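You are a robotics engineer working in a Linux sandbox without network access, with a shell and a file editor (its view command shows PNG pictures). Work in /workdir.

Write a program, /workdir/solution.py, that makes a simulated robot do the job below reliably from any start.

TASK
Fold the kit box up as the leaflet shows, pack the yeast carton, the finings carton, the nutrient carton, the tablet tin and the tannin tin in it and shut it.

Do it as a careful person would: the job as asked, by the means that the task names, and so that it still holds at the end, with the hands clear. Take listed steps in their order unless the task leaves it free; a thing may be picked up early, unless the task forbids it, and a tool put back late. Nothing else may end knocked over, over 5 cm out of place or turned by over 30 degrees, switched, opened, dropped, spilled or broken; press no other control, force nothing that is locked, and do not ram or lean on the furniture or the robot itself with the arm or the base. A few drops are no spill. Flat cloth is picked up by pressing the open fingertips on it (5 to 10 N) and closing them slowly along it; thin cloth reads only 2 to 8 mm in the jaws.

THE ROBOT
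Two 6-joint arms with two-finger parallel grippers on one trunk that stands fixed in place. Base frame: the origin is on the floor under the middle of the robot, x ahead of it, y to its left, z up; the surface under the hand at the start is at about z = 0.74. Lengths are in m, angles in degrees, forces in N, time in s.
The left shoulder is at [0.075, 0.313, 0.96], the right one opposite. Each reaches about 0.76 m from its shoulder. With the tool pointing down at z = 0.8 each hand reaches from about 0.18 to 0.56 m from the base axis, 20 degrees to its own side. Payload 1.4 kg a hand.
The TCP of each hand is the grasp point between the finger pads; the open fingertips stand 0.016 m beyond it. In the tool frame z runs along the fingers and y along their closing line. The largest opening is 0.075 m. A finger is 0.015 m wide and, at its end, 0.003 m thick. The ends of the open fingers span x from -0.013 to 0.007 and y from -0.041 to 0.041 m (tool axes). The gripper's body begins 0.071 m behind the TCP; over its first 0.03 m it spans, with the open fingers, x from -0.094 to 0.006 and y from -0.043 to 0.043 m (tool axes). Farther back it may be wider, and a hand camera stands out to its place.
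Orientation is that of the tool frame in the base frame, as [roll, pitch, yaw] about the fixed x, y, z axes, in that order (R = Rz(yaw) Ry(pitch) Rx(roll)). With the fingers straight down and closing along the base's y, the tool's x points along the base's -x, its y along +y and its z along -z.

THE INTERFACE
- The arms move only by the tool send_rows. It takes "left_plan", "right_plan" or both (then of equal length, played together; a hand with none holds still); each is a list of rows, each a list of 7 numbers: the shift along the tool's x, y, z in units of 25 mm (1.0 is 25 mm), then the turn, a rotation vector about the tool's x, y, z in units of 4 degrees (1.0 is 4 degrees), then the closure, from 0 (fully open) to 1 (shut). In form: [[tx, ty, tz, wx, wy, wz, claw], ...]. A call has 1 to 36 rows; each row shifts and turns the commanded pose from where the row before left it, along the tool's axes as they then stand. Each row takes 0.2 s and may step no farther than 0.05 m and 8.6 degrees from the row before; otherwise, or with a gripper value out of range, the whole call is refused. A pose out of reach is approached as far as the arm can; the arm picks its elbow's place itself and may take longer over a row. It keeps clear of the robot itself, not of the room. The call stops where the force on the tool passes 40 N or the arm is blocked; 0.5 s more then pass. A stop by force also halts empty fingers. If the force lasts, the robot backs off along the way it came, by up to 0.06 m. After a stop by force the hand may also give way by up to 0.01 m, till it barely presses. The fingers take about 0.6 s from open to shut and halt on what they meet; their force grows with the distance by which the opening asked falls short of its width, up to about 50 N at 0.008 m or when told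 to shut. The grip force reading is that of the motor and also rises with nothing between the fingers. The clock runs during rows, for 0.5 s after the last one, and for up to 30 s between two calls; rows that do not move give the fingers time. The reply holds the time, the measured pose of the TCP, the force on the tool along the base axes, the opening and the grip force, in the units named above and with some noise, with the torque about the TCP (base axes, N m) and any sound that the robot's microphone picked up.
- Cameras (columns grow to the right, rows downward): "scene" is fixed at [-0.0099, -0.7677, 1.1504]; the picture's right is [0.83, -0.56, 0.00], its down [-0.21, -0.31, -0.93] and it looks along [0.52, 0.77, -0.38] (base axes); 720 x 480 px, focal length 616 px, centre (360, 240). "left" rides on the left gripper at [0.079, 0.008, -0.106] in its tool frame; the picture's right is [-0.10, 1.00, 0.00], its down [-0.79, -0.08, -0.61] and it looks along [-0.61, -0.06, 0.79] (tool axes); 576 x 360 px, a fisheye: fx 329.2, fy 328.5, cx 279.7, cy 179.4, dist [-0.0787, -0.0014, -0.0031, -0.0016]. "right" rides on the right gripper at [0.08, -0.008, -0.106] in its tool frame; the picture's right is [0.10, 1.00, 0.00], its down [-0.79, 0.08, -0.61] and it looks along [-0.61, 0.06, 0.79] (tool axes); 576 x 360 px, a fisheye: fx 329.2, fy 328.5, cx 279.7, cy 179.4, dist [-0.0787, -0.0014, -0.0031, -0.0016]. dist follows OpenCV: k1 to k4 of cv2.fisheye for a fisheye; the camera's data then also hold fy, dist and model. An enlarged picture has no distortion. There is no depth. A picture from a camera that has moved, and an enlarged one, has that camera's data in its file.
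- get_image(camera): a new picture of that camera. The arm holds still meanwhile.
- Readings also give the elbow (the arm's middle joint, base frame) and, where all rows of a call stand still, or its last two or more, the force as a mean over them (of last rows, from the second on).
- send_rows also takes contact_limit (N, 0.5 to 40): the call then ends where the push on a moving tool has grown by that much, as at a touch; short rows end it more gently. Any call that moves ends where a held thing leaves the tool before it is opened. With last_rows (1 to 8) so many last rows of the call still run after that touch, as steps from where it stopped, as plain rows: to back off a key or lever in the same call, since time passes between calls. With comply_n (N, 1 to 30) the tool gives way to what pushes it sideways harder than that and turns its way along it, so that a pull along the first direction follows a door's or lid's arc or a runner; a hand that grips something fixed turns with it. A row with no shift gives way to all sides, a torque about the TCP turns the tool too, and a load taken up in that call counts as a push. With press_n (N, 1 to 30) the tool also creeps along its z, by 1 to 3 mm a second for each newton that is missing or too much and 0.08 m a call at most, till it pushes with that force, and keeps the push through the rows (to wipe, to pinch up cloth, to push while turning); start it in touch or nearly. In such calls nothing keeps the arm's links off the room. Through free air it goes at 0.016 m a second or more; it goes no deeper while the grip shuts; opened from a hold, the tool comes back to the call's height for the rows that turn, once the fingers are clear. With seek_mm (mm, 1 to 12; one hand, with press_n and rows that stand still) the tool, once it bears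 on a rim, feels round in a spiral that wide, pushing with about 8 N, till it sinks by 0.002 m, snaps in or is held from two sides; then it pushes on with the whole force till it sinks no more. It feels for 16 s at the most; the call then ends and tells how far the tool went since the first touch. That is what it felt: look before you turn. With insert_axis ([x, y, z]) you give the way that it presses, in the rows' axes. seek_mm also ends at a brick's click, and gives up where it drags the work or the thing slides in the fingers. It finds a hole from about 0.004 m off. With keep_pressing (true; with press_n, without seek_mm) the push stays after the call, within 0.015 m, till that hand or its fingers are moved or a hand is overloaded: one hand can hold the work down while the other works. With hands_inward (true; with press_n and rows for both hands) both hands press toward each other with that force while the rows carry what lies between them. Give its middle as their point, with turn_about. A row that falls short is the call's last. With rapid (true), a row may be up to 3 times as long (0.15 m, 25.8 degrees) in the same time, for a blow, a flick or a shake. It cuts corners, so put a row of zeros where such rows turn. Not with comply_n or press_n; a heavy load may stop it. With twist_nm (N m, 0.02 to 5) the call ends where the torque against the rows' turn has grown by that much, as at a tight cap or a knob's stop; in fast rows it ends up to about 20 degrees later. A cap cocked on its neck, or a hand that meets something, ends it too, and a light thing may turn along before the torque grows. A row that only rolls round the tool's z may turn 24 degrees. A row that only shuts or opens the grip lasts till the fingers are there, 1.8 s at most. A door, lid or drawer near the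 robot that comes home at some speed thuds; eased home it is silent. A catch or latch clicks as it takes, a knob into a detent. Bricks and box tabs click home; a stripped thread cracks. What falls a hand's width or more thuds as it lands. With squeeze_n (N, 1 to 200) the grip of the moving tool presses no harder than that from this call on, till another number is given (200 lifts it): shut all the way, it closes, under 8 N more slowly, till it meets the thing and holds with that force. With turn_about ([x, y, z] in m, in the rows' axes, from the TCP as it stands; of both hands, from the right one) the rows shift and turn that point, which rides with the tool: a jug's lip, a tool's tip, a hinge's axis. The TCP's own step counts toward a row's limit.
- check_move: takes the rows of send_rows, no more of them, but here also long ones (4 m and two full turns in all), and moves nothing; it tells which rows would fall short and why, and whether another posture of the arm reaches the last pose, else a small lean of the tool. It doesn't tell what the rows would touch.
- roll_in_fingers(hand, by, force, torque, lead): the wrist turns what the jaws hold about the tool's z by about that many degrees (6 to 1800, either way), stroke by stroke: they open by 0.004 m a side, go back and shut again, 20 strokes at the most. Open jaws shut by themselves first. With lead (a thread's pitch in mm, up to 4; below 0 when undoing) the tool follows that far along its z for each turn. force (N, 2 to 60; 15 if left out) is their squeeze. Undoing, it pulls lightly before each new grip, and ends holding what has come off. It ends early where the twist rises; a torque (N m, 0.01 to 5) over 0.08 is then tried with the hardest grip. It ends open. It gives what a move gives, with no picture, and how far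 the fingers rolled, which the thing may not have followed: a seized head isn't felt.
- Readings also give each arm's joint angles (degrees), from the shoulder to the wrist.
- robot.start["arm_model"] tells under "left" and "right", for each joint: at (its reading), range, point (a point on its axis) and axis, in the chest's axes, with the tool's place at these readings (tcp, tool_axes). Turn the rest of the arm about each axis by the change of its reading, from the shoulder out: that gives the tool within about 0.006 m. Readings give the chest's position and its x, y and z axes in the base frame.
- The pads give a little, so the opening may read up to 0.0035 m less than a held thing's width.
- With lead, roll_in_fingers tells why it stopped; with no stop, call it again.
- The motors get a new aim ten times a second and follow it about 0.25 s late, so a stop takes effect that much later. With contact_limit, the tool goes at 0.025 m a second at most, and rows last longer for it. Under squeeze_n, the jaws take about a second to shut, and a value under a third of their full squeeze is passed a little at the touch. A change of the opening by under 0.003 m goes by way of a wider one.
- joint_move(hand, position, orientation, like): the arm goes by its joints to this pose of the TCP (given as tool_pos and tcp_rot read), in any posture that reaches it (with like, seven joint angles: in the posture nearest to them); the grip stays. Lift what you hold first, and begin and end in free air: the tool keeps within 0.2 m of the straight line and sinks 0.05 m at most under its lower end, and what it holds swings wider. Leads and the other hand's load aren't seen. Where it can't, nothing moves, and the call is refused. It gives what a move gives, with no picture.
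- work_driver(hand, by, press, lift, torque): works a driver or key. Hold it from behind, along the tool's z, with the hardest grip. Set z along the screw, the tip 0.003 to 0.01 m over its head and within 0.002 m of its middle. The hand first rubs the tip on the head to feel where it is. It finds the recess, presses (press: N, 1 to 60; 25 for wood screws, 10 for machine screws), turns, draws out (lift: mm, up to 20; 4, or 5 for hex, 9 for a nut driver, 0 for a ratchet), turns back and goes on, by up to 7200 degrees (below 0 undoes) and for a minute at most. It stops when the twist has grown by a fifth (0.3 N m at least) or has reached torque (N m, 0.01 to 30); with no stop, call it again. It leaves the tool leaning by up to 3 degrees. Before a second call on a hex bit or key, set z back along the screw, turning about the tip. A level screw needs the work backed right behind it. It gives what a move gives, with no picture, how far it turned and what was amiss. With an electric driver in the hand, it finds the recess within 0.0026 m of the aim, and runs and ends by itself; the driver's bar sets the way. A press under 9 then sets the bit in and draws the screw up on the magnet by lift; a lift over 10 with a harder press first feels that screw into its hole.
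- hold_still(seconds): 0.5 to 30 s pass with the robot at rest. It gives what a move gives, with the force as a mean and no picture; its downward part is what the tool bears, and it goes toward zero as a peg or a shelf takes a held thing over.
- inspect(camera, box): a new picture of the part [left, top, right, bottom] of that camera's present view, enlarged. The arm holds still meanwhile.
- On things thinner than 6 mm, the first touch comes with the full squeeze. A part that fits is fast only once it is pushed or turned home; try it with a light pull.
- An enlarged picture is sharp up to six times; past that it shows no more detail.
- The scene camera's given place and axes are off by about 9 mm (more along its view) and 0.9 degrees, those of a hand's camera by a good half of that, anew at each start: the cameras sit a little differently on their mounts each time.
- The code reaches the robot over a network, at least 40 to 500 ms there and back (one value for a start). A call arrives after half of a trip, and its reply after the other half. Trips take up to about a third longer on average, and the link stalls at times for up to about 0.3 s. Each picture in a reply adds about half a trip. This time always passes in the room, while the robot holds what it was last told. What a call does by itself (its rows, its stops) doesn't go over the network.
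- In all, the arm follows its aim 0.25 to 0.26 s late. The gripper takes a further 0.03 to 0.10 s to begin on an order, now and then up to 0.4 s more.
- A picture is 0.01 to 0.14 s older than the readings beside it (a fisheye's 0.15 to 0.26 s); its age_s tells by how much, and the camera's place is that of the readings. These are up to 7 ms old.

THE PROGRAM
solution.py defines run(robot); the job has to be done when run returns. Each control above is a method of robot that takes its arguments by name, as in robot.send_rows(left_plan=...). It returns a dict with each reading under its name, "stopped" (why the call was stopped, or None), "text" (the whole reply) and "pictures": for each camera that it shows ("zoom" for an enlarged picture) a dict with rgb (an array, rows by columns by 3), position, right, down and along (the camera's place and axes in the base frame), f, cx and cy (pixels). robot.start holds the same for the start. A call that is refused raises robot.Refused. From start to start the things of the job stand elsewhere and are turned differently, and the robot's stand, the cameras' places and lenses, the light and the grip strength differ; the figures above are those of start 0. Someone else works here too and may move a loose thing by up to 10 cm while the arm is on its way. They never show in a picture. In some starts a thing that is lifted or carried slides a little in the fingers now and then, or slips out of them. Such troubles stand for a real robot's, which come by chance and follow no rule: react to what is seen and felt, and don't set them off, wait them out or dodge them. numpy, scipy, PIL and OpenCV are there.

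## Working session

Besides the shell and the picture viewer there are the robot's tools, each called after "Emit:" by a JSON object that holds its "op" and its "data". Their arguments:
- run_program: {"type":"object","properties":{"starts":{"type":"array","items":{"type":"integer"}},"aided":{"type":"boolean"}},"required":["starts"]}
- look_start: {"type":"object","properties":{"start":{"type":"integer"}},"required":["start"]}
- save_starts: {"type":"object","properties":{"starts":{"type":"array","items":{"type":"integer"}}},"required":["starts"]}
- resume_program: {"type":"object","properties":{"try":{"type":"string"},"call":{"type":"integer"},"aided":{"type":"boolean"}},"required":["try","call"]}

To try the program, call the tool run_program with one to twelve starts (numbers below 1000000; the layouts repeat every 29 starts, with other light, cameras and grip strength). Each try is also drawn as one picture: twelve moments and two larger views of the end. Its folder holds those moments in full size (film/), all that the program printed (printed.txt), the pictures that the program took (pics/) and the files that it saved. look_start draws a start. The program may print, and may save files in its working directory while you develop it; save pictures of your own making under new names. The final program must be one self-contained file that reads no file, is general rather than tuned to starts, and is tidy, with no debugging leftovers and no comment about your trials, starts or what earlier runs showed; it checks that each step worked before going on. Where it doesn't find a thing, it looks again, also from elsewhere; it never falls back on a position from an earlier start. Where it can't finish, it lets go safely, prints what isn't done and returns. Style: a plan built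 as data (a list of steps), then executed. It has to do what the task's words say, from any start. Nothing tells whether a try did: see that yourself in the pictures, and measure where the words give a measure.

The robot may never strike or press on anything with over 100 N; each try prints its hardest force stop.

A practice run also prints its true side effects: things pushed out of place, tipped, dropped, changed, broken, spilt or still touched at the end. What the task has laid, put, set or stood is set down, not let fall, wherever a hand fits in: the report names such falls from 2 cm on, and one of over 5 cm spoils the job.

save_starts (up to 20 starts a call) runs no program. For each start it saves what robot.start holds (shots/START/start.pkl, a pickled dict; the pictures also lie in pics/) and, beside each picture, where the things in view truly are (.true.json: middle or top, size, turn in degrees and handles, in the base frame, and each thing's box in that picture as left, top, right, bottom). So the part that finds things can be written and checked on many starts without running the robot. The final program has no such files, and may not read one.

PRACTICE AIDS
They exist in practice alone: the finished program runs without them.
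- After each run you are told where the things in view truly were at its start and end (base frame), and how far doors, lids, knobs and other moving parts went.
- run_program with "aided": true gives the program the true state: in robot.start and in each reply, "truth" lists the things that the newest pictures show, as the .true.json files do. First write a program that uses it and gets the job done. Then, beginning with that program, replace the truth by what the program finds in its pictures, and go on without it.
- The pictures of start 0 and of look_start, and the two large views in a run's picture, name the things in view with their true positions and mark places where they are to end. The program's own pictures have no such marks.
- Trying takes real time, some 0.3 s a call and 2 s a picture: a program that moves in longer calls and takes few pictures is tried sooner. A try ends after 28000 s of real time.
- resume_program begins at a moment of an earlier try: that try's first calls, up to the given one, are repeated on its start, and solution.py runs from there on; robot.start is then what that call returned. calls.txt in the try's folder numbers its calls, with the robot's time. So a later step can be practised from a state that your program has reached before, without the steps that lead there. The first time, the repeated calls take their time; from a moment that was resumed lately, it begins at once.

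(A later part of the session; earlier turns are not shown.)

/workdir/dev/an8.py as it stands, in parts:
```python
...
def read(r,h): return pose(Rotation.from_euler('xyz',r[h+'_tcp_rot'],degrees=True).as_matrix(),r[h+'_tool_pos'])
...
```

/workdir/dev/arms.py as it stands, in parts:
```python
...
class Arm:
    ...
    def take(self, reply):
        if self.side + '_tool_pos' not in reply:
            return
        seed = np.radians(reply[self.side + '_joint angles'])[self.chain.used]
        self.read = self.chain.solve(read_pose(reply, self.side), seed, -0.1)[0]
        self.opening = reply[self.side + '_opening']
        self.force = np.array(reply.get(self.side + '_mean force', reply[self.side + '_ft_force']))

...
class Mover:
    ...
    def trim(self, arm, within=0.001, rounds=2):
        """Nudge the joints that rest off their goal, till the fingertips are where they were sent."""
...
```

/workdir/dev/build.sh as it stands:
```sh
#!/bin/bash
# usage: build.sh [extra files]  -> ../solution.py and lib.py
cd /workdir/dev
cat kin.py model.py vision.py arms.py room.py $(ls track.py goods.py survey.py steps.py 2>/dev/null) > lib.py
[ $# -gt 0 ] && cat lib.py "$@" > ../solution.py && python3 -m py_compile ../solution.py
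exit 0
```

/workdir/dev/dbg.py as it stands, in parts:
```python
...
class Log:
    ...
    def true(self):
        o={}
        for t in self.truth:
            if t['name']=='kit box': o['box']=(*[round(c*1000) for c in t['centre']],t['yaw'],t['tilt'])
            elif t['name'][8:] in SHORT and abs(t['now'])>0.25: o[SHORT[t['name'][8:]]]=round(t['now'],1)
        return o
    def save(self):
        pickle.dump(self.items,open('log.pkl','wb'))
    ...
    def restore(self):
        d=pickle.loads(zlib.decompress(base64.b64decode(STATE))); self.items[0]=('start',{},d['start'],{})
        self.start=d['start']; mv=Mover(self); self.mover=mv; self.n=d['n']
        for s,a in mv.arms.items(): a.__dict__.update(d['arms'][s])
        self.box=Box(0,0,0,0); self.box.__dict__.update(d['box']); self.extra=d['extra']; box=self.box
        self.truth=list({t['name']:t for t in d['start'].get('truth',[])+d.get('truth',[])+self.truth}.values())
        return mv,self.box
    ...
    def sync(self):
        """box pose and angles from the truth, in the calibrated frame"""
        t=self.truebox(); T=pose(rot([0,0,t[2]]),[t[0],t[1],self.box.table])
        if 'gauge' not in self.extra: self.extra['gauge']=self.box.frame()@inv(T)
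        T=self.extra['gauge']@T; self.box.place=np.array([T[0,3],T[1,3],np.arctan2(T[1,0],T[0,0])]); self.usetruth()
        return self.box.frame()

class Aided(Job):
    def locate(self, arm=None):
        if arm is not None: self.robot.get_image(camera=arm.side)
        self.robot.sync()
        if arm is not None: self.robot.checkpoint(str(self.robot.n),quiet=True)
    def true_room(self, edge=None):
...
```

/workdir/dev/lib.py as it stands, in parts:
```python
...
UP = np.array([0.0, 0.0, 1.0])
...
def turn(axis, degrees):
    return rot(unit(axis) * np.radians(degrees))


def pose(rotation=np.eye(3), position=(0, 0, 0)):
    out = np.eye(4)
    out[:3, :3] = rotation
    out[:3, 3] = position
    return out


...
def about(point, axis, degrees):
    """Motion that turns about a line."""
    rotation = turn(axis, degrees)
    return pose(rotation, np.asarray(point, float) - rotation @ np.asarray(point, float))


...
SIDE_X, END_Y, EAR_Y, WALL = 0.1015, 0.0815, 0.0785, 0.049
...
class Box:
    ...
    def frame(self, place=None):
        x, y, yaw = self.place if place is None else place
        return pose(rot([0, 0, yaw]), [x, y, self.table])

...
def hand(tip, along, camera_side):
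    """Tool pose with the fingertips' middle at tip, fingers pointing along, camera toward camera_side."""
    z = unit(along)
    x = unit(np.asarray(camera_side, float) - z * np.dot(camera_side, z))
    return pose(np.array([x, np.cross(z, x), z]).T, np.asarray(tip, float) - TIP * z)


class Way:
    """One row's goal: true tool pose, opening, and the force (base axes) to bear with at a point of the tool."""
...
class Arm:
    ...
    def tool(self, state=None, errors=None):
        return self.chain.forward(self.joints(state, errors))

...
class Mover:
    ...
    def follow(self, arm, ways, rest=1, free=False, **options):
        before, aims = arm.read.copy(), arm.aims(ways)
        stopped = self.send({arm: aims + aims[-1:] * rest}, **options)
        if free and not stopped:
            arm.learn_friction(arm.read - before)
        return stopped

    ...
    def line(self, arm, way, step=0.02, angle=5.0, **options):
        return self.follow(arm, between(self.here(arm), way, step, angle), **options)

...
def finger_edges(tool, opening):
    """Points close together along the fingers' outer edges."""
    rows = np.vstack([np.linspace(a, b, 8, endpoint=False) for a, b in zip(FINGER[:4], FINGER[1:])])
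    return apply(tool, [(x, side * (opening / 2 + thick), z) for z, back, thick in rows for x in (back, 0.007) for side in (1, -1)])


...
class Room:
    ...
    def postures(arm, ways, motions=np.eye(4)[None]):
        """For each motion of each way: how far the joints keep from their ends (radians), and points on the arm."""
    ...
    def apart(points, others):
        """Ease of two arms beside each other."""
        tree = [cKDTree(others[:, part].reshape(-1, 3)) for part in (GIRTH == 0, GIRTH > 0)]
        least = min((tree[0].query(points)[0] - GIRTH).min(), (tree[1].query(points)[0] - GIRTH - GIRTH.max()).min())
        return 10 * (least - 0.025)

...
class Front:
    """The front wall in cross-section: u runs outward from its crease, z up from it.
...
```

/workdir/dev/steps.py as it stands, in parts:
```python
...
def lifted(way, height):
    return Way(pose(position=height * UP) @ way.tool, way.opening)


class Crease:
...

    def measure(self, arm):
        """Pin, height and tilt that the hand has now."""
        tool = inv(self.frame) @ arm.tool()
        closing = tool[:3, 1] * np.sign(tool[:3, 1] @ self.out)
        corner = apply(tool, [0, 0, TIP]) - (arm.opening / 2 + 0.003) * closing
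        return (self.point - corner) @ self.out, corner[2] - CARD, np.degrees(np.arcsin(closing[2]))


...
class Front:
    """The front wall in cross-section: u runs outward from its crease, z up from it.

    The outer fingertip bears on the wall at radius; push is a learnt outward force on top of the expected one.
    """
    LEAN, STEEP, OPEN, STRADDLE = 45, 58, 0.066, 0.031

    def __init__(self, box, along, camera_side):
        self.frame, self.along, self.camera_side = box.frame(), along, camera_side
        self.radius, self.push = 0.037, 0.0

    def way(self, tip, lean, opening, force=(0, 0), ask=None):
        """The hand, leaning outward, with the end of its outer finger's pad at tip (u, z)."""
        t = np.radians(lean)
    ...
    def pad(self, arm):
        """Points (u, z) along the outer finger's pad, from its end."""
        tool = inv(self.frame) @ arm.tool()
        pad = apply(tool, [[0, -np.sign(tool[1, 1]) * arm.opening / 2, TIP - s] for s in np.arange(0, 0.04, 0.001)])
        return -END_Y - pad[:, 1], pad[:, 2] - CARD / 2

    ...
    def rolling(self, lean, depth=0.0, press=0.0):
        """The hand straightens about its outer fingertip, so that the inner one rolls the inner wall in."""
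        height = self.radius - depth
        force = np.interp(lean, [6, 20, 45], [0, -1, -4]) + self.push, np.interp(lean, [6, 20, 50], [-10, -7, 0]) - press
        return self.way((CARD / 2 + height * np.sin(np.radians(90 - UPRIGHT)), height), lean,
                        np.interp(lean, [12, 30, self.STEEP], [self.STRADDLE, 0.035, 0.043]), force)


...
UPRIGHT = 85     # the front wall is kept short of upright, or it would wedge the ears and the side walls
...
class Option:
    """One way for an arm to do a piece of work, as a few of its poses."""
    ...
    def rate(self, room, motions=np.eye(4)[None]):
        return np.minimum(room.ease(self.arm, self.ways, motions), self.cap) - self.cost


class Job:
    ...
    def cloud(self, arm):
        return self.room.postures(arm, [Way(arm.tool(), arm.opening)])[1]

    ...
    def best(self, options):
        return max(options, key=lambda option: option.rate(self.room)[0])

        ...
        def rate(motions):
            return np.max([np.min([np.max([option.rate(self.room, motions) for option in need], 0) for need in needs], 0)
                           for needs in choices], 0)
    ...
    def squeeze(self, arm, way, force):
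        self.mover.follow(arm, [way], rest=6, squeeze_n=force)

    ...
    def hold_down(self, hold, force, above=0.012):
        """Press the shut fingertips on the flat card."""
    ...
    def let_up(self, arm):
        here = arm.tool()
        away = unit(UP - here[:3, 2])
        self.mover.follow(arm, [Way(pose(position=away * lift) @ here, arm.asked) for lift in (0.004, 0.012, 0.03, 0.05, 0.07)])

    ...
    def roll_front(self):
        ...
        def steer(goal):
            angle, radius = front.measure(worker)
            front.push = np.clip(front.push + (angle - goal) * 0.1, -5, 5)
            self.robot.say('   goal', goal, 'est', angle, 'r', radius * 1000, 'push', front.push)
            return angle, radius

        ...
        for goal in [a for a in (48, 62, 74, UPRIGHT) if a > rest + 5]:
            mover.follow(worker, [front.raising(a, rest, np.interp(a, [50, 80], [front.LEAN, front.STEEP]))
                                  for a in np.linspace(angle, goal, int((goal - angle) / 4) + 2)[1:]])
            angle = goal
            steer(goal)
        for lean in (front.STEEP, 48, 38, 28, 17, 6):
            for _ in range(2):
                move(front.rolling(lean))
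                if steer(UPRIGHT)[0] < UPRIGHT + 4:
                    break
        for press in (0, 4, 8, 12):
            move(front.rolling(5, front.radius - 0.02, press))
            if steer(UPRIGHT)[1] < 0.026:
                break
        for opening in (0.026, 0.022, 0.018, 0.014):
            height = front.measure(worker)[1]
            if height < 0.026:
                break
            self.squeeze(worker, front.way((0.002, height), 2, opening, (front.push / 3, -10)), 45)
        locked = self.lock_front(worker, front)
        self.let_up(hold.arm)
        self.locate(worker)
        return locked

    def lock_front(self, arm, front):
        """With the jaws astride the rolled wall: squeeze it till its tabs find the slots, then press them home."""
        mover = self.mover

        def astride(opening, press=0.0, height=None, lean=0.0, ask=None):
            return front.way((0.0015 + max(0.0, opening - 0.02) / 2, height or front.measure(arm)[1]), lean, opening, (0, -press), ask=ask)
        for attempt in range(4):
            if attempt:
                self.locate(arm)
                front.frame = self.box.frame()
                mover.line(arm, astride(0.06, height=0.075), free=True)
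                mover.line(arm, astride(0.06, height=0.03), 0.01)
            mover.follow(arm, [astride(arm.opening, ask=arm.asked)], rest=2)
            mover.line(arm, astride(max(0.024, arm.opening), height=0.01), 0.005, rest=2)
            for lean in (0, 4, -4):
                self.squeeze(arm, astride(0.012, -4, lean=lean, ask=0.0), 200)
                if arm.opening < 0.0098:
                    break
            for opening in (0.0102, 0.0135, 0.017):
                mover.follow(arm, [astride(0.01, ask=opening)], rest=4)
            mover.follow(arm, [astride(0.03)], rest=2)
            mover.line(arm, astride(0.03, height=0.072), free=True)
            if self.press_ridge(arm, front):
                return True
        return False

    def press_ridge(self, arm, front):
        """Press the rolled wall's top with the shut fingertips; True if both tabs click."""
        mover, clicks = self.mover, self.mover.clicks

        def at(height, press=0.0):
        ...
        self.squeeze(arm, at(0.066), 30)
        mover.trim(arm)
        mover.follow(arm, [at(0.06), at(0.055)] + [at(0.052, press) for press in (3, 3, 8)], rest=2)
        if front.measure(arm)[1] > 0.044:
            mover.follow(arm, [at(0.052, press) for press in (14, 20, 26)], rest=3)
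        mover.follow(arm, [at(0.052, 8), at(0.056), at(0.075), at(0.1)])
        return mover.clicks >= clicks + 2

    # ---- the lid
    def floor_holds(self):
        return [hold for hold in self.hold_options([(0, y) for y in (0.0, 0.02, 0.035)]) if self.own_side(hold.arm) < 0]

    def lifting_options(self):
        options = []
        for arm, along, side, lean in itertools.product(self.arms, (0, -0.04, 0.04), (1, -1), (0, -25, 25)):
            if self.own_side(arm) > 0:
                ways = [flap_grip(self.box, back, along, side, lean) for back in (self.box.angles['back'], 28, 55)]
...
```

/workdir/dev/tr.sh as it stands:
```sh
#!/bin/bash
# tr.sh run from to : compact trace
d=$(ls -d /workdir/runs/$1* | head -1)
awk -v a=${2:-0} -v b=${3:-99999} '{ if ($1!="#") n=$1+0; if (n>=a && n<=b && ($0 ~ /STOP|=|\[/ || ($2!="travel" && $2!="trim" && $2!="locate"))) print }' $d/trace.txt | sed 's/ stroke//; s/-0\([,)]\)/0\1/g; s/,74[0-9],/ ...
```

```bash
cd /workdir/dev; python3 - <<'E'
s=open('steps.py').read()
i=s.index("        for opening in (0.026, 0.022, 0.018, 0.014):"); j=s.index("    # ---- the lid")
s=s[:i]+'''        for opening in (0.026, 0.022, 0.018, 0.014):
            if front.height(worker) > 0.026:
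                self.squeeze(worker, front.way((0.002, front.height(worker)), 2, opening, (front.push / 3, -10)), 45)
        self.seat_tabs(worker, front)
        self.let_up(hold.arm)
        self.locate(worker)
        return self.box.angles['front'] > 80 and self.press_ridge()

    def seat_tabs(self, arm, front):
        """With the jaws astride the rolled wall: squeeze it till its tabs find the slots, and let go gently."""
        mover = self.mover

        def astride(opening, ask, height=None, press=0.0, lean=0.0):
            return front.way((opening / 2 - 0.003, height or front.height(arm)), lean, opening, (0, -press), ask=ask)
        mover.follow(arm, [astride(0.02, arm.asked)], rest=2)
        for lean in (0, 4, -4, 0):
            mover.line(arm, astride(0.018, 0.026, 0.008), 0.005, rest=2)
            self.squeeze(arm, astride(0.01, 0.0, press=-3, lean=lean), 200)
            if arm.opening > 0.0098:
                continue
            for opening in (0.0102, 0.0135, 0.02):
                mover.follow(arm, [astride(0.01, opening)], rest=4)
            self.squeeze(arm, astride(0.01, 0.0), 7)
            held = arm.opening < 0.0125
            mover.follow(arm, [astride(0.01, 0.0155)], rest=4)
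            if held:
                break
        mover.follow(arm, [astride(0.012, 0.03)], rest=2)
        mover.line(arm, astride(0.012, 0.03, 0.08), free=True)

    def ridge_options(self, off):
        options = []
        for arm, along, yaw in itertools.product(self.arms, (0.0, -0.03, 0.03), (90, 65, 115, -90, -65, -115)):
            way = Way(self.box.frame() @ hand([along, off - END_Y + 0.006, 0.054], -UP, turn(UP, yaw) @ [1, 0, 0]), 0.0)
            options.append(Option(arm, [lifted(way, 0.03), way], self.box, ('front', 'top', 'inner', 'front ear+', 'front ear-'),
                                  abs(along) + abs(abs(yaw) - 90) / 1000))
        return options

    def press_ridge(self):
        """Press the rolled wall's top with the shut fingertips till both tabs have clicked home."""
        for off in (0.0, 0.005, -0.005):
            if self.mover.clicks >= 2:
                break
            ridge = self.best(self.ridge_options(off))
            arm, way = ridge.arm, ridge.ways[1]
            self.hold_down(ridge, 8)
            if arm.tool()[2, 3] > way.tool[2, 3] - 0.01:
                self.mover.follow(arm, [Way(way.tool, 0.0, [0, 0, -press]) for press in (14, 20, 26, 26, 26, 26, 18, 10, 3)])
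            self.let_up(arm)
            self.locate(arm)
        return self.mover.clicks >= 2

'''+s[j:]
s=s.replace('''    def measure(self, arm):
        """The angle at which the outer finger''','''    def height(self, arm):
        return self.pad(arm)[1][0]

    def measure(self, arm):
        """The angle at which the outer finger''')
open('steps.py','w').write(s)
E
./build.sh dbg.py state.py exp23.py; python3 mock.py runs/056_start12 401 | tail -3
```

```text
shut_lid () None 537
CHECKPOINT shut call 537
mock calls 122
```

Emit:
{"op": "resume_program", "data": {"try": "056_start12", "call": 401, "aided": true}}

```text
start 12: the program ran to its end; ended at 989 s after 47 calls; force stops 1, the hardest at 40 N; side effects: none; picture: runs/061_start12/film.png
truly, at the start (base frame, m): kit box middle [0.392, -0.08, 0.741], turned 173.0 degrees; yeast carton middle [0.502, 0.306, 0.754], turned -12.0 degrees; kit box inside top [0.392, -0.082, 0.743], turned 173.0 degrees; finings carton middle [0.528, 0.227, 0.755], turned -12.0 degrees; nutrient carton middle [0.472, 0.165, 0.755], turned -12.0 degrees; tablet tin middle [0.594, 0.287, 0.755], turned -12.0 degrees; tannin tin middle [0.564, 0.146, 0.755], turned -12.0 degrees; kit box right side middle [0.267, -0.064, 0.741], turned to 0.0 degrees (shut 90.0, open 0.0); kit box right front ear middle [0.281, 0.042, 0.741], turned to -0.0 degrees (shut 90.0, open 0.0); kit box right back ear middle [0.254, -0.169, 0.741], turned to 0.0 degrees (shut 90.0, open 0.0); kit box front wall middle [0.406, 0.025, 0.741], turned to -0.0 degrees (shut 90.0, open 0.0); kit box wall top middle [0.409, 0.053, 0.741], turned to -0.0 degrees (shut 90.0, open 0.0); kit box inner wall middle [0.413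, 0.08, 0.741], turned to -0.0 degrees (shut 90.0, open 0.0); kit box back wall middle [0.379, -0.186, 0.741], turned to -0.0 degrees (shut 90.0, open 0.0); kit box right lid wing middle [0.251, -0.274, 0.741], turned to 0.0 degrees (shut 90.0, open 0.0); kit box left side middle [0.518, -0.096, 0.741], turned to 0.0 degrees (shut 90.0, open 0.0)
truly, at the end (base frame, m): kit box middle [0.378, -0.149, 0.742], turned -172.0 degrees; yeast carton middle [0.502, 0.306, 0.754], turned -12.0 degrees; kit box inside top [0.378, -0.151, 0.743], turned -172.0 degrees; finings carton middle [0.528, 0.227, 0.755], turned -12.0 degrees; nutrient carton middle [0.472, 0.165, 0.755], turned -12.0 degrees; tablet tin middle [0.594, 0.287, 0.755], turned -12.0 degrees; tannin tin middle [0.564, 0.146, 0.755], turned -12.0 degrees; kit box inner wall middle [0.365, -0.063, 0.793], turned to 58.8 degrees (shut 90.0, open 0.0); kit box wall top middle [0.362, -0.039, 0.783], turned to 54.0 degrees (shut 90.0, open 0.0); kit box front wall middle [0.364, -0.053, 0.761], turned to 51.3 degrees (shut 90.0, open 0.0); kit box right back ear middle [0.313, -0.248, 0.768], turned to 68.6 degrees (shut 90.0, open 0.0); kit box back wall middle [0.393, -0.254, 0.742], turned to -0.0 degrees (shut 90.0, open 0.0); kit box left front ear middle [0.44, -0.057, 0.769], turned to 82.9 degrees (shut 90.0, open 0.0); kit box right front ear middle [0.292, -0.079, 0.769], turned to 82.9 degrees (shut 90.0, open 0.0); kit box right side middle [0.275, -0.164, 0.766], turned to 84.4 degrees (shut 90.0, open 0.0); kit box left back ear middle [0.467, -0.223, 0.768], turned to 73.7 degrees (shut 90.0, open 0.0)
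truly, parts that move: kit box right side turns from 90 (shut) to 0 (open) degrees: 0 at the start, 0 to 91.7 on the way, 84.4 at the end; kit box right front ear turns from 90 (shut) to 0 (open) degrees: -0 at the start, -0 to 103.7 on the way, 82.9 at the end; kit box right back ear turns from 90 (shut) to 0 (open) degrees: 0 at the start, 0 to 68.6 on the way, 68.6 at the end; kit box front wall turns from 90 (shut) to 0 (open) degrees: -0 at the start, -0 to 91.4 on the way, 51.3 at the end; kit box wall top turns from 90 (shut) to 0 (open) degrees: -0 at the start, -0 to 96.7 on the way, 54 at the end; kit box inner wall turns from 90 (shut) to 0 (open) degrees: -0 at the start, -0 to 109.9 on the way, 58.8 at the end; kit box back wall turns from 90 (shut) to 0 (open) degrees: -0 at the start, -0.5 to 1.2 on the way, -0 at the end; kit box right lid wing turns from 90 (shut) to 0 (open) degrees: 0 at the start, 0 to 0.1 on the way, 0.1 at the end
  STOP 435 row 3 (left hand): the force on the tool passed its limit at 40 N 
roll_front () False 448
```

```bash
cd /workdir/dev; ./tr.sh 061 430 448 150
```

```text
430 move L(-3,-68,52) m(-3,4,3) z(0,39) F(1,-3,4) o37.6 g2
#    goal 85 est 91.20 r 38.97 push 1.90
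431 move L(-4,-69,48) m(-4,3,1) z(0,29) F(1,-2,7) o34.8 g3 side+=84 front=87 top=73 inner=14
#    goal 85 est 88.79 r 37.62 push 2.28
432 move L(-4,-70,39) m(-4,1,-4) z(-1,18) F(1,0,6) o32.3 g3 side+=92 fe+=96 top=92 inner=20 fe-=89
#    goal 85 est 86.26 r 32.70 push 2.41
433 move L(-5,-69,41) m(-5,1,1) z(-1,7) F(1,-2,11) o32.0 g1 inner=22
#    goal 85 est 86.41 r 37.74 push 2.55
434 move L(-5,-68,39) m(-5,2,17) z(0,6) F(1,-4,17) o31.8 g0 fe+=94 top=90 inner=30
#    goal 85 est 88.86 r 36.09 push 2.94
435 move L(-7,-66,5) m(-7,2,-17) z(-1,5) F(0,1,12) o31.9 g1 side+=90 fe+=90 front=89 top=97 inner=58 STOP row 3 (left hand): the force on the too
#    goal 85 est 81.97 r 4.00 push 2.63
436 seat_tabs L(-5,-66,6) m(-2,6,6) z(0,2) F(2,-3,0) o30.8 g2 box=378,-151,-171,0
437 seat_tabs L(-5,-67,8) m(-3,1,-1) z(0,0) F(0,-1,-2) o29.4 g2 box=377,-146,-171,1 STOP row 4 (left hand): the held thing left 
438 seat_tabs L(-4,-66,9) m(-3,1,0) z(0,0) F(-2,2,0) o29.0 g2 R(2,32,6) m(0,-3,2) z(-16,-27) F(0,0,0) o0.0 g0
439 squeeze L(-3,-75,16) m(-2,-2,7) z(-1,-1) F(0,-1,-3) o8.7 g57 box=378,-152,-172,1 side+=88 top=72 inner=108
440 seat_tabs L(-4,-75,17) m(-3,0,2) z(-1,0) F(1,-1,0) o10.6 g0 box=378,-153,-172,0 top=70
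441 seat_tabs L(-4,-74,18) m(-3,0,1) z(-1,0) F(-2,2,-1) o13.4 g0
442 seat_tabs L(-5,-75,18) m(-3,0,1) z(-1,0) F(1,-1,-1) o20.8 g0
443 squeeze L(-4,-76,19) m(-3,0,1) z(-1,0) F(0,0,0) o8.8 g23 box=379,-155,-172,0 inner=110
444 seat_tabs L(-4,-73,20) m(-3,1,1) z(-1,0) F(0,-1,-1) o14.5 g6 box=378,-153,-172,0 top=75 inner=96
445 seat_tabs L(-5,-69,22) m(-4,4,2) z(-1,0) F(0,0,0) o29.7 g0 box=378,-151,-172,0 top=72 inner=76
446 seat_tabs L(-6,-68,78) m(-5,2,-3) z(-1,0) F(-1,-1,-1) o29.7 g0 box=378,-149,-172,0 side+=84 fe+=83 front=51 top=54 inner=59 fe-=83
447 let_up R(17,43,66) m(4,-3,-7) z(-14,-26) F(0,0,-2) o0.0 g0
# {box: (378, -149, 742, -172.0, 0), side+: 84.4, front ear+: 82.9, back ear+: 68.6, front: 51.3, top: 54.0, inner: 58.8, side-: 75.7, wing-: 1.3, bac
```

```bash
cd /workdir/dev
python3 mkck.py 056 442; cat > exp28.py <<'E'
def run(robot):
    robot=Log(robot); mv,box=robot.restore(); job=Aided(robot,mv,box); job.true_room(.19); robot.sync()
    w=job.left; front=Front(box,-0.003,1)
    def say(tag):
        t=robot.true(); print(robot.n,tag,'o %.1f g %.0f'%(w.opening*1000,robot.last['left_finger_force']),'h %.0f'%(front.height(w)*1000),[t.get(k) for k in ('front','top','inner')],t['box'],mv.clicks)
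    def way(press,ask,h=None,o=0.010,tw=0):
        y=front.way((o/2-0.003,h or front.height(w)),0,o,(0,-press),ask=ask)
        return Way(y.tool@about([0,0,0],[0,1,0],tw),y.opening,y.force)
    mv.follow(w,[way(0,0.026,o=0.018)],rest=3); mv.line(w,way(0,0.026,0.008,0.018),0.005,rest=2); say('deep')
    mv.follow(w,[way(0,0.0)],rest=7,squeeze_n=22); say('sq22')
    if w.opening>0.0098: mv.follow(w,[way(-3,0.0)],rest=7,squeeze_n=200); say('sq200')
    h=front.height(w)
    for k in range(2):
        mv.follow(w,[way(6,0.0,h,tw=t) for t in (4,8,12,12,6,0,-6,-12,-12,-6,0)],rest=2); say('twist')
    mv.follow(w,[way(3,w.opening+0.0002)],rest=6); say('relax')
    mv.follow(w,[way(0,0.0135)],rest=6); say('open')
    robot.save()
E
./build.sh dbg.py state.py exp28.py
```

```text
send_rows 442 {'left': 0.0171, 'right': 0.0}
```

Emit:
{"op": "resume_program", "data": {"try": "056_start12", "call": 442, "aided": true}}

```text
start 12: the program ran to its end; ended at 996 s after 8 calls; force stops 0; side effects: kit box is still touched; kit box inner is still touched; picture: runs/062_start12/film.png
truly, at the start (base frame, m): kit box middle [0.392, -0.08, 0.741], turned 173.0 degrees; yeast carton middle [0.502, 0.306, 0.754], turned -12.0 degrees; kit box inside top [0.392, -0.082, 0.743], turned 173.0 degrees; finings carton middle [0.528, 0.227, 0.755], turned -12.0 degrees; nutrient carton middle [0.472, 0.165, 0.755], turned -12.0 degrees; tablet tin middle [0.594, 0.287, 0.755], turned -12.0 degrees; tannin tin middle [0.564, 0.146, 0.755], turned -12.0 degrees; kit box right side middle [0.267, -0.064, 0.741], turned to 0.0 degrees (shut 90.0, open 0.0); kit box right front ear middle [0.281, 0.042, 0.741], turned to -0.0 degrees (shut 90.0, open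 0.0); kit box right back ear middle [0.254, -0.169, 0.741], turned to 0.0 degrees (shut 90.0, open 0.0); kit box front wall middle [0.406, 0.025, 0.741], turned to -0.0 degrees (shut 90.0, open 0.0); kit box wall top middle [0.409, 0.053, 0.741], turned to -0.0 degrees (shut 90.0, open 0.0); kit box inner wall middle [0.413, 0.08, 0.741], turned to -0.0 degrees (shut 90.0, open 0.0); kit box back wall middle [0.379, -0.186, 0.741], turned to -0.0 degrees (shut 90.0, open 0.0); kit box right lid wing middle [0.251, -0.274, 0.741], turned to 0.0 degrees (shut 90.0, open 0.0); kit box left side middle [0.518, -0.096, 0.741], turned to 0.0 degrees (shut 90.0, open 0.0)
truly, at the end (base frame, m): kit box middle [0.38, -0.156, 0.741], turned -171.0 degrees; yeast carton middle [0.502, 0.306, 0.754], turned -12.0 degrees; kit box inside top [0.381, -0.157, 0.743], turned -171.0 degrees; finings carton middle [0.528, 0.227, 0.755], turned -12.0 degrees; nutrient carton middle [0.472, 0.165, 0.755], turned -12.0 degrees; tablet tin middle [0.594, 0.287, 0.755], turned -12.0 degrees; tannin tin middle [0.564, 0.146, 0.755], turned -12.0 degrees; kit box front wall middle [0.368, -0.075, 0.766], turned to 89.8 degrees (shut 90.0, open 0.0); kit box inner wall middle [0.369, -0.082, 0.769], turned to 108.8 degrees (shut 90.0, open 0.0); kit box wall top middle [0.369, -0.078, 0.792], turned to 69.6 degrees (shut 90.0, open 0.0); kit box right front ear middle [0.296, -0.089, 0.767], turned to 89.6 degrees (shut 90.0, open 0.0); kit box back wall middle [0.397, -0.261, 0.741], turned to 0.1 degrees (shut 90.0, open 0.0); kit box right back ear middle [0.318, -0.254, 0.767], turned to 68.6 degrees (shut 90.0, open 0.0); kit box right side middle [0.279, -0.171, 0.766], turned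 to 88.3 degrees (shut 90.0, open 0.0); kit box left back ear middle [0.468, -0.229, 0.767], turned to 73.8 degrees (shut 90.0, open 0.0); kit box left side middle [0.481, -0.14, 0.766], turned to 88.3 degrees (shut 90.0, open 0.0)
truly, parts that move: kit box right side turns from 90 (shut) to 0 (open) degrees: 0 at the start, 0 to 89 on the way, 88.3 at the end; kit box right front ear turns from 90 (shut) to 0 (open) degrees: -0 at the start, -0 to 89.6 on the way, 89.6 at the end; kit box right back ear turns from 90 (shut) to 0 (open) degrees: 0 at the start, 0 to 68.6 on the way, 68.6 at the end; kit box front wall turns from 90 (shut) to 0 (open) degrees: -0 at the start, -0 to 90 on the way, 89.8 at the end; kit box wall top turns from 90 (shut) to 0 (open) degrees: -0 at the start, -0 to 87.5 on the way, 69.6 at the end; kit box inner wall turns from 90 (shut) to 0 (open) degrees: -0 at the start, -0 to 109.8 on the way, 108.8 at the end; kit box back wall turns from 90 (shut) to 0 (open) degrees: -0 at the start, -0 to 0.2 on the way, 0.1 at the end; kit box right lid wing turns from 90 (shut) to 0 (open) degrees: 0 at the start, 0 to 0 on the way, 0 at the end
444 deep o 26.3 g 0 h 11 [88.5, 87.5, 71.7] (381, -158, 741, -172.0, 0) 0
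445 sq22 o 18.7 g 18 h 12 [88.7, 85.4, 78.9] (381, -158, 741, -172.0, 0) 0
446 sq200 o 8.6 g 59 h 13 [89.9, 70.4, 109.8] (381, -158, 741, -172.0, 0) 0
447 twist o 8.4 g 59 h 15 [90.0, 70.8, 109.4] (380, -156, 741, -171.0, 0) 0
448 twist o 8.4 g 59 h 14 [90.0, 70.6, 109.6] (380, -156, 741, -171.0, 0) 0
449 relax o 9.2 g 8 h 1 [89.9, 70.6, 109.5] (380, -156, 741, -171.0, 0) 0
450 open o 13.1 g 0 h 2 [89.8, 69.6, 108.8] (380, -156, 741, -171.0, 0) 0
```

```bash
cd /workdir/dev; python3 - <<'E'
s=open('arms.py').read()
s=s.replace("        self.opening = reply[self.side + '_opening']\n","        self.opening, self.grip = reply[self.side + '_opening'], reply[self.side + '_finger_force']\n")
open('arms.py','w').write(s)
s=open('steps.py').read()
i=s.index("        self.seat_tabs(worker, front)"); j=s.index("    # ---- the lid")
s=s[:i]+'''        return self.lock_front(worker, front)

    def lock_front(self, arm, front):
        """One hand, astride the rolled wall, squeezes it till its tabs stand over the slots; the other presses them home."""
        mover, other = self.mover, self.other(arm)

        def astride(opening, ask, height=None, press=0.0, lean=0.0):
            return front.way((opening / 2 - 0.003, height or front.height(arm)), lean, opening, (0, -press), ask=ask)
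        mover.follow(arm, [astride(0.02, arm.asked)], rest=2)
        for lean in (0, 4, -4):
            mover.line(arm, astride(0.018, 0.026, 0.008), 0.005, rest=2)
            self.squeeze(arm, astride(0.01, 0.0, press=-3, lean=lean), 200)
            if arm.opening < 0.0098:
                break
        shut, slack = arm.opening, 0.0002
        for reach in (0.0, 0.006, -0.005):
            for _ in range(3):
                mover.follow(arm, [astride(0.01, shut + slack)], rest=5)
                if arm.opening < shut + 0.001 and arm.grip < 18:
                    break
                slack += 0.0004 if arm.grip >= 18 else -0.0004
                self.squeeze(arm, astride(0.01, 0.0), 200)
            self.let_up(other)
            self.press_ridge(other, front, reach)
            if mover.clicks >= 2:
                break
            self.squeeze(arm, astride(0.01, 0.0), 200)
        mover.follow(arm, [astride(0.01, 0.0125)] * 3 + [astride(0.012, 0.03)], rest=2)
        self.let_up(other)
        mover.line(arm, astride(0.012, 0.03, 0.08), free=True)
        self.locate(arm)
        return mover.clicks >= 2

    def ridge_options(self, arm, side, reach=0.0):
        """Ways to lay a finger across the rolled wall's top, toward this side of its middle."""
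        options = []
        for along, swing, (lean, camera) in itertools.product((0.06, 0.074), (0, 20, -20), ((55, 90), (55, -90), (46, 90), (46, -90), (36, 0))):
            slant = turn(UP, swing) @ turn([-1, 0, 0], lean)
            tool = hand(np.zeros(3), slant @ -UP, slant @ turn(UP, camera) @ [0, -1, 0])
            edges = finger_edges(tool, 0.0)
            across = edges[edges[:, 1] < edges[edges[:, 2].argmin(), 1] + 0.013 + reach]
            lowest = across[np.argmax(across[:, 1] - 2 * across[:, 2])]
            way = Way(self.box.frame() @ pose(position=[side * along, 0.006 - END_Y, 0.0545] - lowest) @ tool, 0.0)
            options.append(Option(arm, [lifted(way, 0.015), way], self.box, ('front', 'top', 'inner', 'front ear+', 'front ear-'),
                                  abs(swing) / 1000 + (lean == 46) * 0.03))
        return options

    def press_ridge(self, arm, front, reach):
        """Press the rolled wall's top down till both tabs have clicked."""
        mover, beside = self.mover, self.cloud(self.other(arm))
        ridge = max(self.ridge_options(arm, front.camera_side, reach),
                    key=lambda o: min(o.rate(self.room)[0], self.room.apart(self.room.postures(arm, o.ways)[1], beside) + 0.1 - o.cost))
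        above, way = ridge.ways
        self.robot.say('ridge', ridge.rate(self.room), self.room.apart(self.room.postures(arm, ridge.ways)[1], beside), ridge.cost)
        onward = self.box.frame()[:3, :3] @ [0, -1, 0]
        behind = Way(pose(position=-0.04 * onward + 0.01 * UP) @ above.tool, 0.0)
        mover.line(arm, lifted(behind, 0.015), free=True)
        mover.line(arm, above, 0.012, free=True)
        mover.trim(arm, 0.002)
        mover.follow(arm, [lifted(way, 0.009), lifted(way, 0.004)] + [Way(way.tool, 0.0, [0, 0, -3])] * 2)
        for press in (9, 15, 22):
            if mover.clicks < 2 and arm.tool()[2, 3] > way.tool[2, 3] - 0.012:
                mover.follow(arm, [Way(way.tool, 0.0, (press - less) * (0.25 * onward - UP)) for less in (3, 0)], rest=3)
        mover.follow(arm, [Way(way.tool, 0.0, -5 * UP), way, above])

'''+s[j:]
s=s.replace("LEAN, STEEP, OPEN, STRADDLE = 45, 58, 0.066, 0.031","LEAN, STEEP, OPEN, STRADDLE = 45, 58, 0.066, 0.038").replace("[self.STRADDLE, 0.035, 0.043]","[self.STRADDLE, 0.037, 0.043]")
s=s.replace("for press in (0, 4, 8, 12):","for press in (0, 3, 6):").replace("for opening in (0.026, 0.022, 0.018, 0.014):","for opening in (0.03, 0.026, 0.022, 0.018, 0.014):")
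s=s.replace("            if steer(UPRIGHT)[1] < 0.026:\n","            steer(UPRIGHT)\n            if front.height(worker) < 0.026:\n")
open('steps.py','w').write(s)
E
./ck.sh runs/056_start12 top; ./build.sh dbg.py state.py exp23.py; python3 mock.py runs/056_start12 401 | tail -3; grep ridge /tmp/mock/trace.txt | head -3
```

```text
resume at call 401
shut_lid () None 569
CHECKPOINT shut call 569
mock calls 154
# ridge [0.15] 0.24 0.00
# ridge [0.15] 0.36 0.00
# ridge [0.15] 0.48 0.00
```

Emit:
{"op": "resume_program", "data": {"try": "056_start12", "call": 401, "aided": true}}

```text
start 12: the program crashed; ended at 1433 s after 263 calls; force stops 2, the hardest at 40 N; side effects: kit box is still touched; kit box flap is still touched; kit box roll is still touched; picture: runs/063_start12/film.png
truly, at the start (base frame, m): kit box middle [0.392, -0.08, 0.741], turned 173.0 degrees; yeast carton middle [0.502, 0.306, 0.754], turned -12.0 degrees; kit box inside top [0.392, -0.082, 0.743], turned 173.0 degrees; finings carton middle [0.528, 0.227, 0.755], turned -12.0 degrees; nutrient carton middle [0.472, 0.165, 0.755], turned -12.0 degrees; tablet tin middle [0.594, 0.287, 0.755], turned -12.0 degrees; tannin tin middle [0.564, 0.146, 0.755], turned -12.0 degrees; kit box right side middle [0.267, -0.064, 0.741], turned to 0.0 degrees (shut 90.0, open 0.0); kit box right front ear middle [0.281, 0.042, 0.741], turned to -0.0 degrees (shut 90.0, open 0.0); kit box right back ear middle [0.254, -0.169, 0.741], turned to 0.0 degrees (shut 90.0, open 0.0); kit box front wall middle [0.406, 0.025, 0.741], turned to -0.0 degrees (shut 90.0, open 0.0); kit box wall top middle [0.409, 0.053, 0.741], turned to -0.0 degrees (shut 90.0, open 0.0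); kit box inner wall middle [0.413, 0.08, 0.741], turned to -0.0 degrees (shut 90.0, open 0.0); kit box back wall middle [0.379, -0.186, 0.741], turned to -0.0 degrees (shut 90.0, open 0.0); kit box right lid wing middle [0.251, -0.274, 0.741], turned to 0.0 degrees (shut 90.0, open 0.0); kit box left side middle [0.518, -0.096, 0.741], turned to 0.0 degrees (shut 90.0, open 0.0)
truly, at the end (base frame, m): kit box middle [0.385, -0.153, 0.745], turned -174.0 degrees; yeast carton middle [0.502, 0.306, 0.754], turned -12.0 degrees; kit box inside top [0.385, -0.155, 0.747], turned -174.0 degrees; finings carton middle [0.528, 0.227, 0.755], turned -12.0 degrees; nutrient carton middle [0.472, 0.165, 0.755], turned -12.0 degrees; tablet tin middle [0.594, 0.287, 0.755], turned -12.0 degrees; tannin tin middle [0.564, 0.146, 0.755], turned -12.0 degrees; kit box lid flap middle [0.396, -0.254, 0.927], turned to 49.2 degrees (shut 90.0, open 0.0); kit box inner wall middle [0.377, -0.077, 0.768], turned to 98.5 degrees (shut 90.0, open 0.0); kit box front wall middle [0.376, -0.07, 0.766], turned to 89.5 degrees (shut 90.0, open 0.0); kit box wall top middle [0.376, -0.073, 0.791], turned to 80.6 degrees (shut 90.0, open 0.0); kit box left side middle [0.486, -0.141, 0.77], turned to 88.7 degrees (shut 90.0, open 0.0); kit box right front ear middle [0.304, -0.082, 0.767], turned to 90.0 degrees (shut 90.0, open 0.0); kit box right side middle [0.283, -0.163, 0.77], turned to 88.5 degrees (shut 90.0, open 0.0); kit box lid middle [0.398, -0.276, 0.839], turned to 78.8 degrees (shut 90.0, open 0.0); kit box right lid wing middle [0.296, -0.268, 0.84], turned to 78.3 degrees (shut 90.0, open 0.0)
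truly, parts that move: kit box right side turns from 90 (shut) to 0 (open) degrees: 0 at the start, 0 to 91.6 on the way, 88.5 at the end; kit box right front ear turns from 90 (shut) to 0 (open) degrees: -0 at the start, -0 to 110.9 on the way, 90 at the end; kit box right back ear turns from 90 (shut) to 0 (open) degrees: 0 at the start, 0 to 69.4 on the way, 69.4 at the end; kit box front wall turns from 90 (shut) to 0 (open) degrees: -0 at the start, -0 to 92.8 on the way, 89.5 at the end; kit box wall top turns from 90 (shut) to 0 (open) degrees: -0 at the start, -0 to 97.7 on the way, 80.6 at the end; kit box inner wall turns from 90 (shut) to 0 (open) degrees: -0 at the start, -0 to 107.7 on the way, 98.5 at the end; kit box back wall turns from 90 (shut) to 0 (open) degrees: -0 at the start, -0.1 to 11.3 on the way, 0 at the end; kit box right lid wing turns from 90 (shut) to 0 (open) degrees: 0 at the start, 0 to 140 on the way, 78.3 at the end
roll_front () True 462
CHECKPOINT front call 462
  STOP 471 row 2 (right hand): the force on the tool passed its limit at 40 N 
  STOP 483 row 2 (right hand): the force on the tool passed its limit at 40 N 
fold_flap ('wing+', 76) True 512
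  STOP 585 row 5 (right hand): the arm was blocked (hand on something outside)
  STOP 586 row 9 (right hand): the arm was blocked (hand on something outside)
fold_flap ('wing-', 76) True 589
fold_flap ('flap', 76) True 638
CHECKPOINT flaps call 638
Traceback (most recent call last):
  File "solution.py", line 1794, in run
    if not all(do(f,*a,fake=k) for f,a,k in steps): break
           ~~~^^^^^^^^^^^^^^^^^^^^^^^^^^^^^^^^^^^^
  File "solution.py", line 1794, in <genexpr>
    if not all(do(f,*a,fake=k) for f,a,k in steps): break
               ~~^^^^^^^^^^^^^
  File "solution.py", line 1779, in do
    ok=f(*a); print(f.__name__,a,ok,robot.n); robot.say(robot.true())
  File "solution.py", line 1501, in lift_lid
    self.leave_wall(arm, Way(ways[7].tool, 0.03))
    ~~~~~~~~~~~~~~~^^^^^^^^^^^^^^^^^^^^^^^^^^^^^^
  File "solution.py", line 1118, in leave_wall
    self.mover.follow(arm, [way], rest=4)
    ~~~~~~~~~~~~~~~~~^^^^^^^^^^^^^^^^^^^^
  File "solution.py", line 661, in follow
    stopped = self.send({arm: aims + aims[-1:] * rest}, **options)
  File "solution.py", line 628, in send
    reply = self.robot.send_rows(**{arm.side + '_plan': [arm.row(*step[arm]) for step in steps[:36]] for arm in steps[0]}, **options)
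  File "solution.py", line 1681, in g
    r=f(**kw); self.n+=1
Refused: row 1 steps farther than a row can; nothing moved
```

```bash
cd /workdir/dev; ./tr.sh 063 430 462 140 | grep -v goal; ./tr.sh 063 639 670 150
```

```text
430 move L(-3,-67,48) m(-4,4,1) z(0,29) F(1,-2,6) o37.4 g1 side+=84 fe+=111 top=68 inner=13 fe-=114
431 move L(-3,-68,48) m(-4,3,1) z(-1,29) F(1,-1,6) o37.4 g1
432 move L(-2,-73,42) m(-3,-3,-2) z(0,17) F(1,-1,8) o37.7 g1 side+=91 fe+=101 front=87 top=89 inner=16 fe-=103
433 move L(-4,-72,45) m(-4,-4,4) z(0,6) F(1,-3,13) o37.8 g1
434 move L(-4,-70,44) m(-5,-3,22) z(0,5) F(1,-5,19) o37.1 g0 inner=20 fe-=102
435 move L(-4,-70,44) m(-5,-3,22) z(0,5) F(0,-3,21) o37.2 g0 top=88 inner=21
436 move L(-4,-70,44) m(-5,-3,21) z(0,5) F(0,-5,25) o37.2 g0 inner=24 fe-=100
437 squeeze L(-4,-68,44) m(-5,2,1) z(-1,3) F(1,-4,12) o30.2 g1 fe+=99
438 squeeze L(-4,-68,42) m(-5,4,-1) z(-1,3) F(-2,3,10) o28.4 g13 inner=26 fe-=98
439 squeeze L(-5,-71,42) m(-6,3,1) z(-1,3) F(-1,2,11) o24.9 g15 fe+=97 top=85 inner=33
440 squeeze L(-5,-72,42) m(-6,4,0) z(-1,3) F(-1,4,10) o18.1 g3 fe+=90 front=89 top=97 inner=36 fe-=90 STOP row 6 (left hand): the held thing
441 squeeze L(-6,-73,40) m(-7,3,-1) z(-1,3) F(0,2,7) o18.1 g4 R(5,23,3) m(5,-1,-1) z(-16,-25) F(0,1,22) o0.0 g0
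442 squeeze L(-6,-75,40) m(-7,2,1) z(-1,3) F(0,3,10) o14.7 g6 inner=48
443 lock_fron L(-4,-75,41) m(-5,4,2) z(-1,2) F(2,-3,1) o15.0 g8 inner=46
444 lock_fron L(-6,-69,25) m(-7,11,16) z(-1,3) F(0,0,6) o26.0 g2 inner=50
445 squeeze L(-6,-74,26) m(-7,5,2) z(-1,1) F(2,-4,-6) o16.0 g52 box=361,-157,-172,1 side+=90 top=88 inner=75
446 lock_fron L(-8,-68,20) m(-9,12,11) z(-2,3) F(0,0,4) o26.5 g1 box=361,-158,-172,0 inner=62
447 squeeze L(-7,-76,19) m(-8,4,-1) z(-1,5) F(-2,4,-2) o10.9 g57 top=70 inner=105
448 lock_fron L(-2,-80,9) m(-3,0,0) z(-1,0) F(2,-3,0) o26.4 g0 inner=108
449 squeeze L(-3,-77,9) m(-4,3,1) z(-1,-3) F(3,-6,0) o8.5 g60 front=90 top=73
450 lock_fron L(0,-77,2) m(-1,3,-7) z(0,1) F(-2,5,0) o9.5 g4 top=80 inner=101
451 let_up R(20,37,65) m(5,-3,-7) z(-14,-25) F(-1,0,-1) o0.0 g0
# ridge [-0.01] -0.15 0.03
452 press_rid R(90,-42,94) m(7,-5,-3) z(2,-44) F(2,1,0) o0.0 g0 box=362,-156,-172,0 side-=89
453 press_rid R(85,-75,66) m(2,2,-5) z(0,-44) F(0,0,2) o0.0 g0
456 press_rid R(84,-79,57) m(1,-2,0) z(0,-46) F(0,-1,4) o0.0 g0
457 press_rid R(85,-78,55) m(2,-2,-1) z(1,-46) F(0,-1,8) o0.0 g0 [heard: click, click]
458 press_rid R(89,-78,69) m(5,-2,-3) z(1,-47) F(0,0,-1) o0.0 g0
459 lock_fron L(0,-81,3) m(-3,-1,0) z(0,1) F(0,0,3) o30.6 g0 box=363,-158,-172,0 inner=99
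460 let_up R(92,-55,131) m(3,-2,-3) z(2,-46) F(0,-1,-1) o0.0 g0
461 lock_fron L(-2,-79,74) m(-5,1,-7) z(1,0) F(-1,2,-2) o30.7 g0
# {box: (363, -158, 741, -172.0, 0), side+: 88.7, front ear+: 89.6, back ear+: 68.6, front: 89.5, top: 80.4, inner: 98.7, side-: 88.7, wing-
# wing+ right 42 [0.1] [ 97. 222.   0.] [-0. -1. -0.]
641 hold_down L(-2,34,2) m(-2,-1,-3) z(1,31) F(0,-1,16) o0.2 g26
642 hold_down L(-3,34,2) m(-3,-1,-3) z(1,31) F(0,-1,16) o0.2 g26
644 take_wall R(-5,284,20) m(-5,-2,2) z(-1,-10) F(-1,-1,1) o29.9 g0
646 squeeze R(1,286,17) m(1,0,-2) z(0,-9) F(0,0,1) o2.5 g16
647 lift_lid R(0,159,171) m(0,-9,-17) z(0,47) F(3,1,-5) o2.5 g17 back=11 flap=61 lid=64
648 lift_lid R(1,251,109) m(1,-3,-4) z(-1,18) F(2,-1,-1) o2.5 g16 back=3 flap=72 lid=32
649 leave_wal R(-3,251,112) m(-3,-2,-1) z(-1,18) F(3,-1,0) o29.9 g0 lid=26 back=0
650 leave_wal R(1,234,159) m(1,-2,-1) z(-1,18) F(0,-1,-1) o29.9 g0
651 let_up L(-5,15,77) m(-2,1,8) z(0,33) F(-2,2,0) o0.2 g26
# arrange [0.08] [0.08] [0. 0. 0.] 0.00
# lift right 0.07 (0.04, 1, -25)
655 hold_down L(-4,-1,3) m(-4,-1,-1) z(-1,31) F(0,0,18) o0.2 g26
657 take_wall R(43,264,84) m(3,-2,-2) z(-25,6) F(0,-1,1) o29.9 g0
659 squeeze R(38,266,87) m(-2,1,1) z(-25,7) F(2,-1,0) o2.5 g24 lid=24
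660 lift_lid R(37,104,189) m(-3,2,-14) z(-22,51) F(2,6,-7) o3.3 g27 box=385,-153,-173,4 flap=50 lid=78
661 reseat joint_move
662 lift_lid R(37,100,188) m(1,-106,25) z(-22,51) F(1,5,-5) o3.1 g28
663 reseat joint_move
```

```bash
cd /workdir/dev; ./tr.sh 063 463 512 125
```

```text
467 R(119,221,8) m(-1,0,0) z(-3,1) F(-1,0,1) o56.9 g0
469 R(121,223,3) m(1,1,2) z(-3,0) F(-2,0,18) o56.8 g0
470 R(123,222,2) m(2,0,-1) z(-2,0) F(-1,1,24) o56.7 g0
471 squeeze R(121,223,4) m(6,2,1) z(-3,0) F(0,1,6) o51.5 g1 STOP row 2 (right hand): the force on the to
472 R(116,223,3) m(2,1,-1) z(-2,-1) F(5,1,25) o42.1 g17
473 R(116,222,3) m(2,1,-1) z(-2,-1) F(6,1,25) o42.1 g17
474 R(110,221,16) m(0,0,-5) z(42,0) F(4,-1,11) o32.6 g0 wing+=6
475 R(114,220,10) m(0,-1,-1) z(20,-1) F(-2,1,8) o32.9 g0
476 R(120,223,52) m(0,1,-1) z(0,0) F(-3,1,0) o57.2 g0
478 R(121,222,6) m(1,0,-2) z(-3,-1) F(-1,0,1) o57.2 g0
481 R(118,224,3) m(-1,2,2) z(-3,0) F(-1,1,18) o57.0 g0
482 R(119,224,3) m(0,2,0) z(-3,0) F(-2,0,26) o56.9 g0
483 squeeze R(118,222,4) m(3,1,1) z(-3,0) F(0,1,5) o51.5 g0 box=361,-159,-172,0 STOP row 2 (right hand): the force on the to
484 R(117,222,3) m(2,1,-1) z(-3,0) F(3,0,14) o43.2 g14
485 R(117,222,3) m(2,1,-1) z(-3,0) F(5,0,17) o42.5 g16
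486 R(113,222,19) m(1,1,-2) z(42,0) F(5,0,10) o35.3 g11 wing+=52
487 R(119,222,12) m(2,1,1) z(18,0) F(-1,0,7) o34.3 g6 wing+=28
488 R(124,225,53) m(-2,3,0) z(0,0) F(-2,1,0) o59.0 g0 wing+=23
490 R(119,222,7) m(0,0,-1) z(-3,0) F(-1,1,1) o56.7 g0
491 R(119,224,3) m(0,2,2) z(-3,0) F(-1,0,20) o56.6 g0
492 R(119,224,3) m(0,2,0) z(-3,0) F(-1,0,22) o56.0 g0
493 squeeze R(117,223,3) m(3,2,0) z(-2,0) F(4,1,16) o35.3 g16 wing+=24
494 R(109,223,18) m(-2,1,0) z(41,0) F(3,0,11) o31.4 g11 wing+=71
495 squeeze R(104,224,24) m(-1,1,10) z(43,0) F(1,0,13) o20.7 g13 wing+=85
496 squeeze R(96,225,12) m(-5,2,1) z(43,0) F(0,1,10) o8.8 g2 box=362,-157,-172,0 wing+=120 STOP row 7 (right hand): the held 
497 squeeze L(-5,-77,79) m(0,0,0) z(0,1) F(-1,1,0) o30.7 g0 R(93,224,9) m(-8,2,-2) z(42,0) F(1,2,7) o8.5 g0 wing+=122
498 squeeze R(91,223,7) m(-6,1,-1) z(42,0) F(3,1,10) o2.4 g30 wing+=131
499 R(98,223,8) m(5,-2,4) z(-5,-1) F(1,0,13) o2.4 g30 box=362,-155,-172,0 wing+=85
500 R(104,222,52) m(-4,0,-1) z(-2,0) F(0,0,-2) o26.4 g0 box=364,-156,-171,0 wing+=73
# arrange [0.07] [0.07] [0. 0. 0.] 0.00
# wing+ right 42 [0.07] [ 97. 205.   0.] [-0. -1. -0.]
505 overfold R(100,204,57) m(-3,-1,-6) z(-1,0) F(1,0,-1) o74.5 g0
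506 overfold R(94,205,26) m(-7,0,3) z(19,0) F(3,0,1) o74.5 g0
507 overfold R(97,205,17) m(-4,0,0) z(21,0) F(-1,1,17) o74.2 g0
508 overfold R(78,206,18) m(4,1,2) z(44,0) F(3,-1,14) o36.8 g0 wing+=115
509 squeeze R(73,205,12) m(3,0,0) z(44,-1) F(4,1,21) o20.3 g0 wing+=140
510 squeeze R(81,207,4) m(5,1,1) z(0,1) F(-1,0,19) o36.3 g1 wing+=84
511 overfold R(101,205,65) m(-5,1,2) z(-1,0) F(-2,0,-1) o74.6 g0 wing+=79
# {box: (365, -156, 742, -171.0, 0), side+: 88.7, front ear+: 89.6, back ear+: 68.5, front: 89.5, top: 80.4, inner: 98.6, win
# wing- right 49 [0.15] [-97. 222.   0.] [0. 1. 0.]
```

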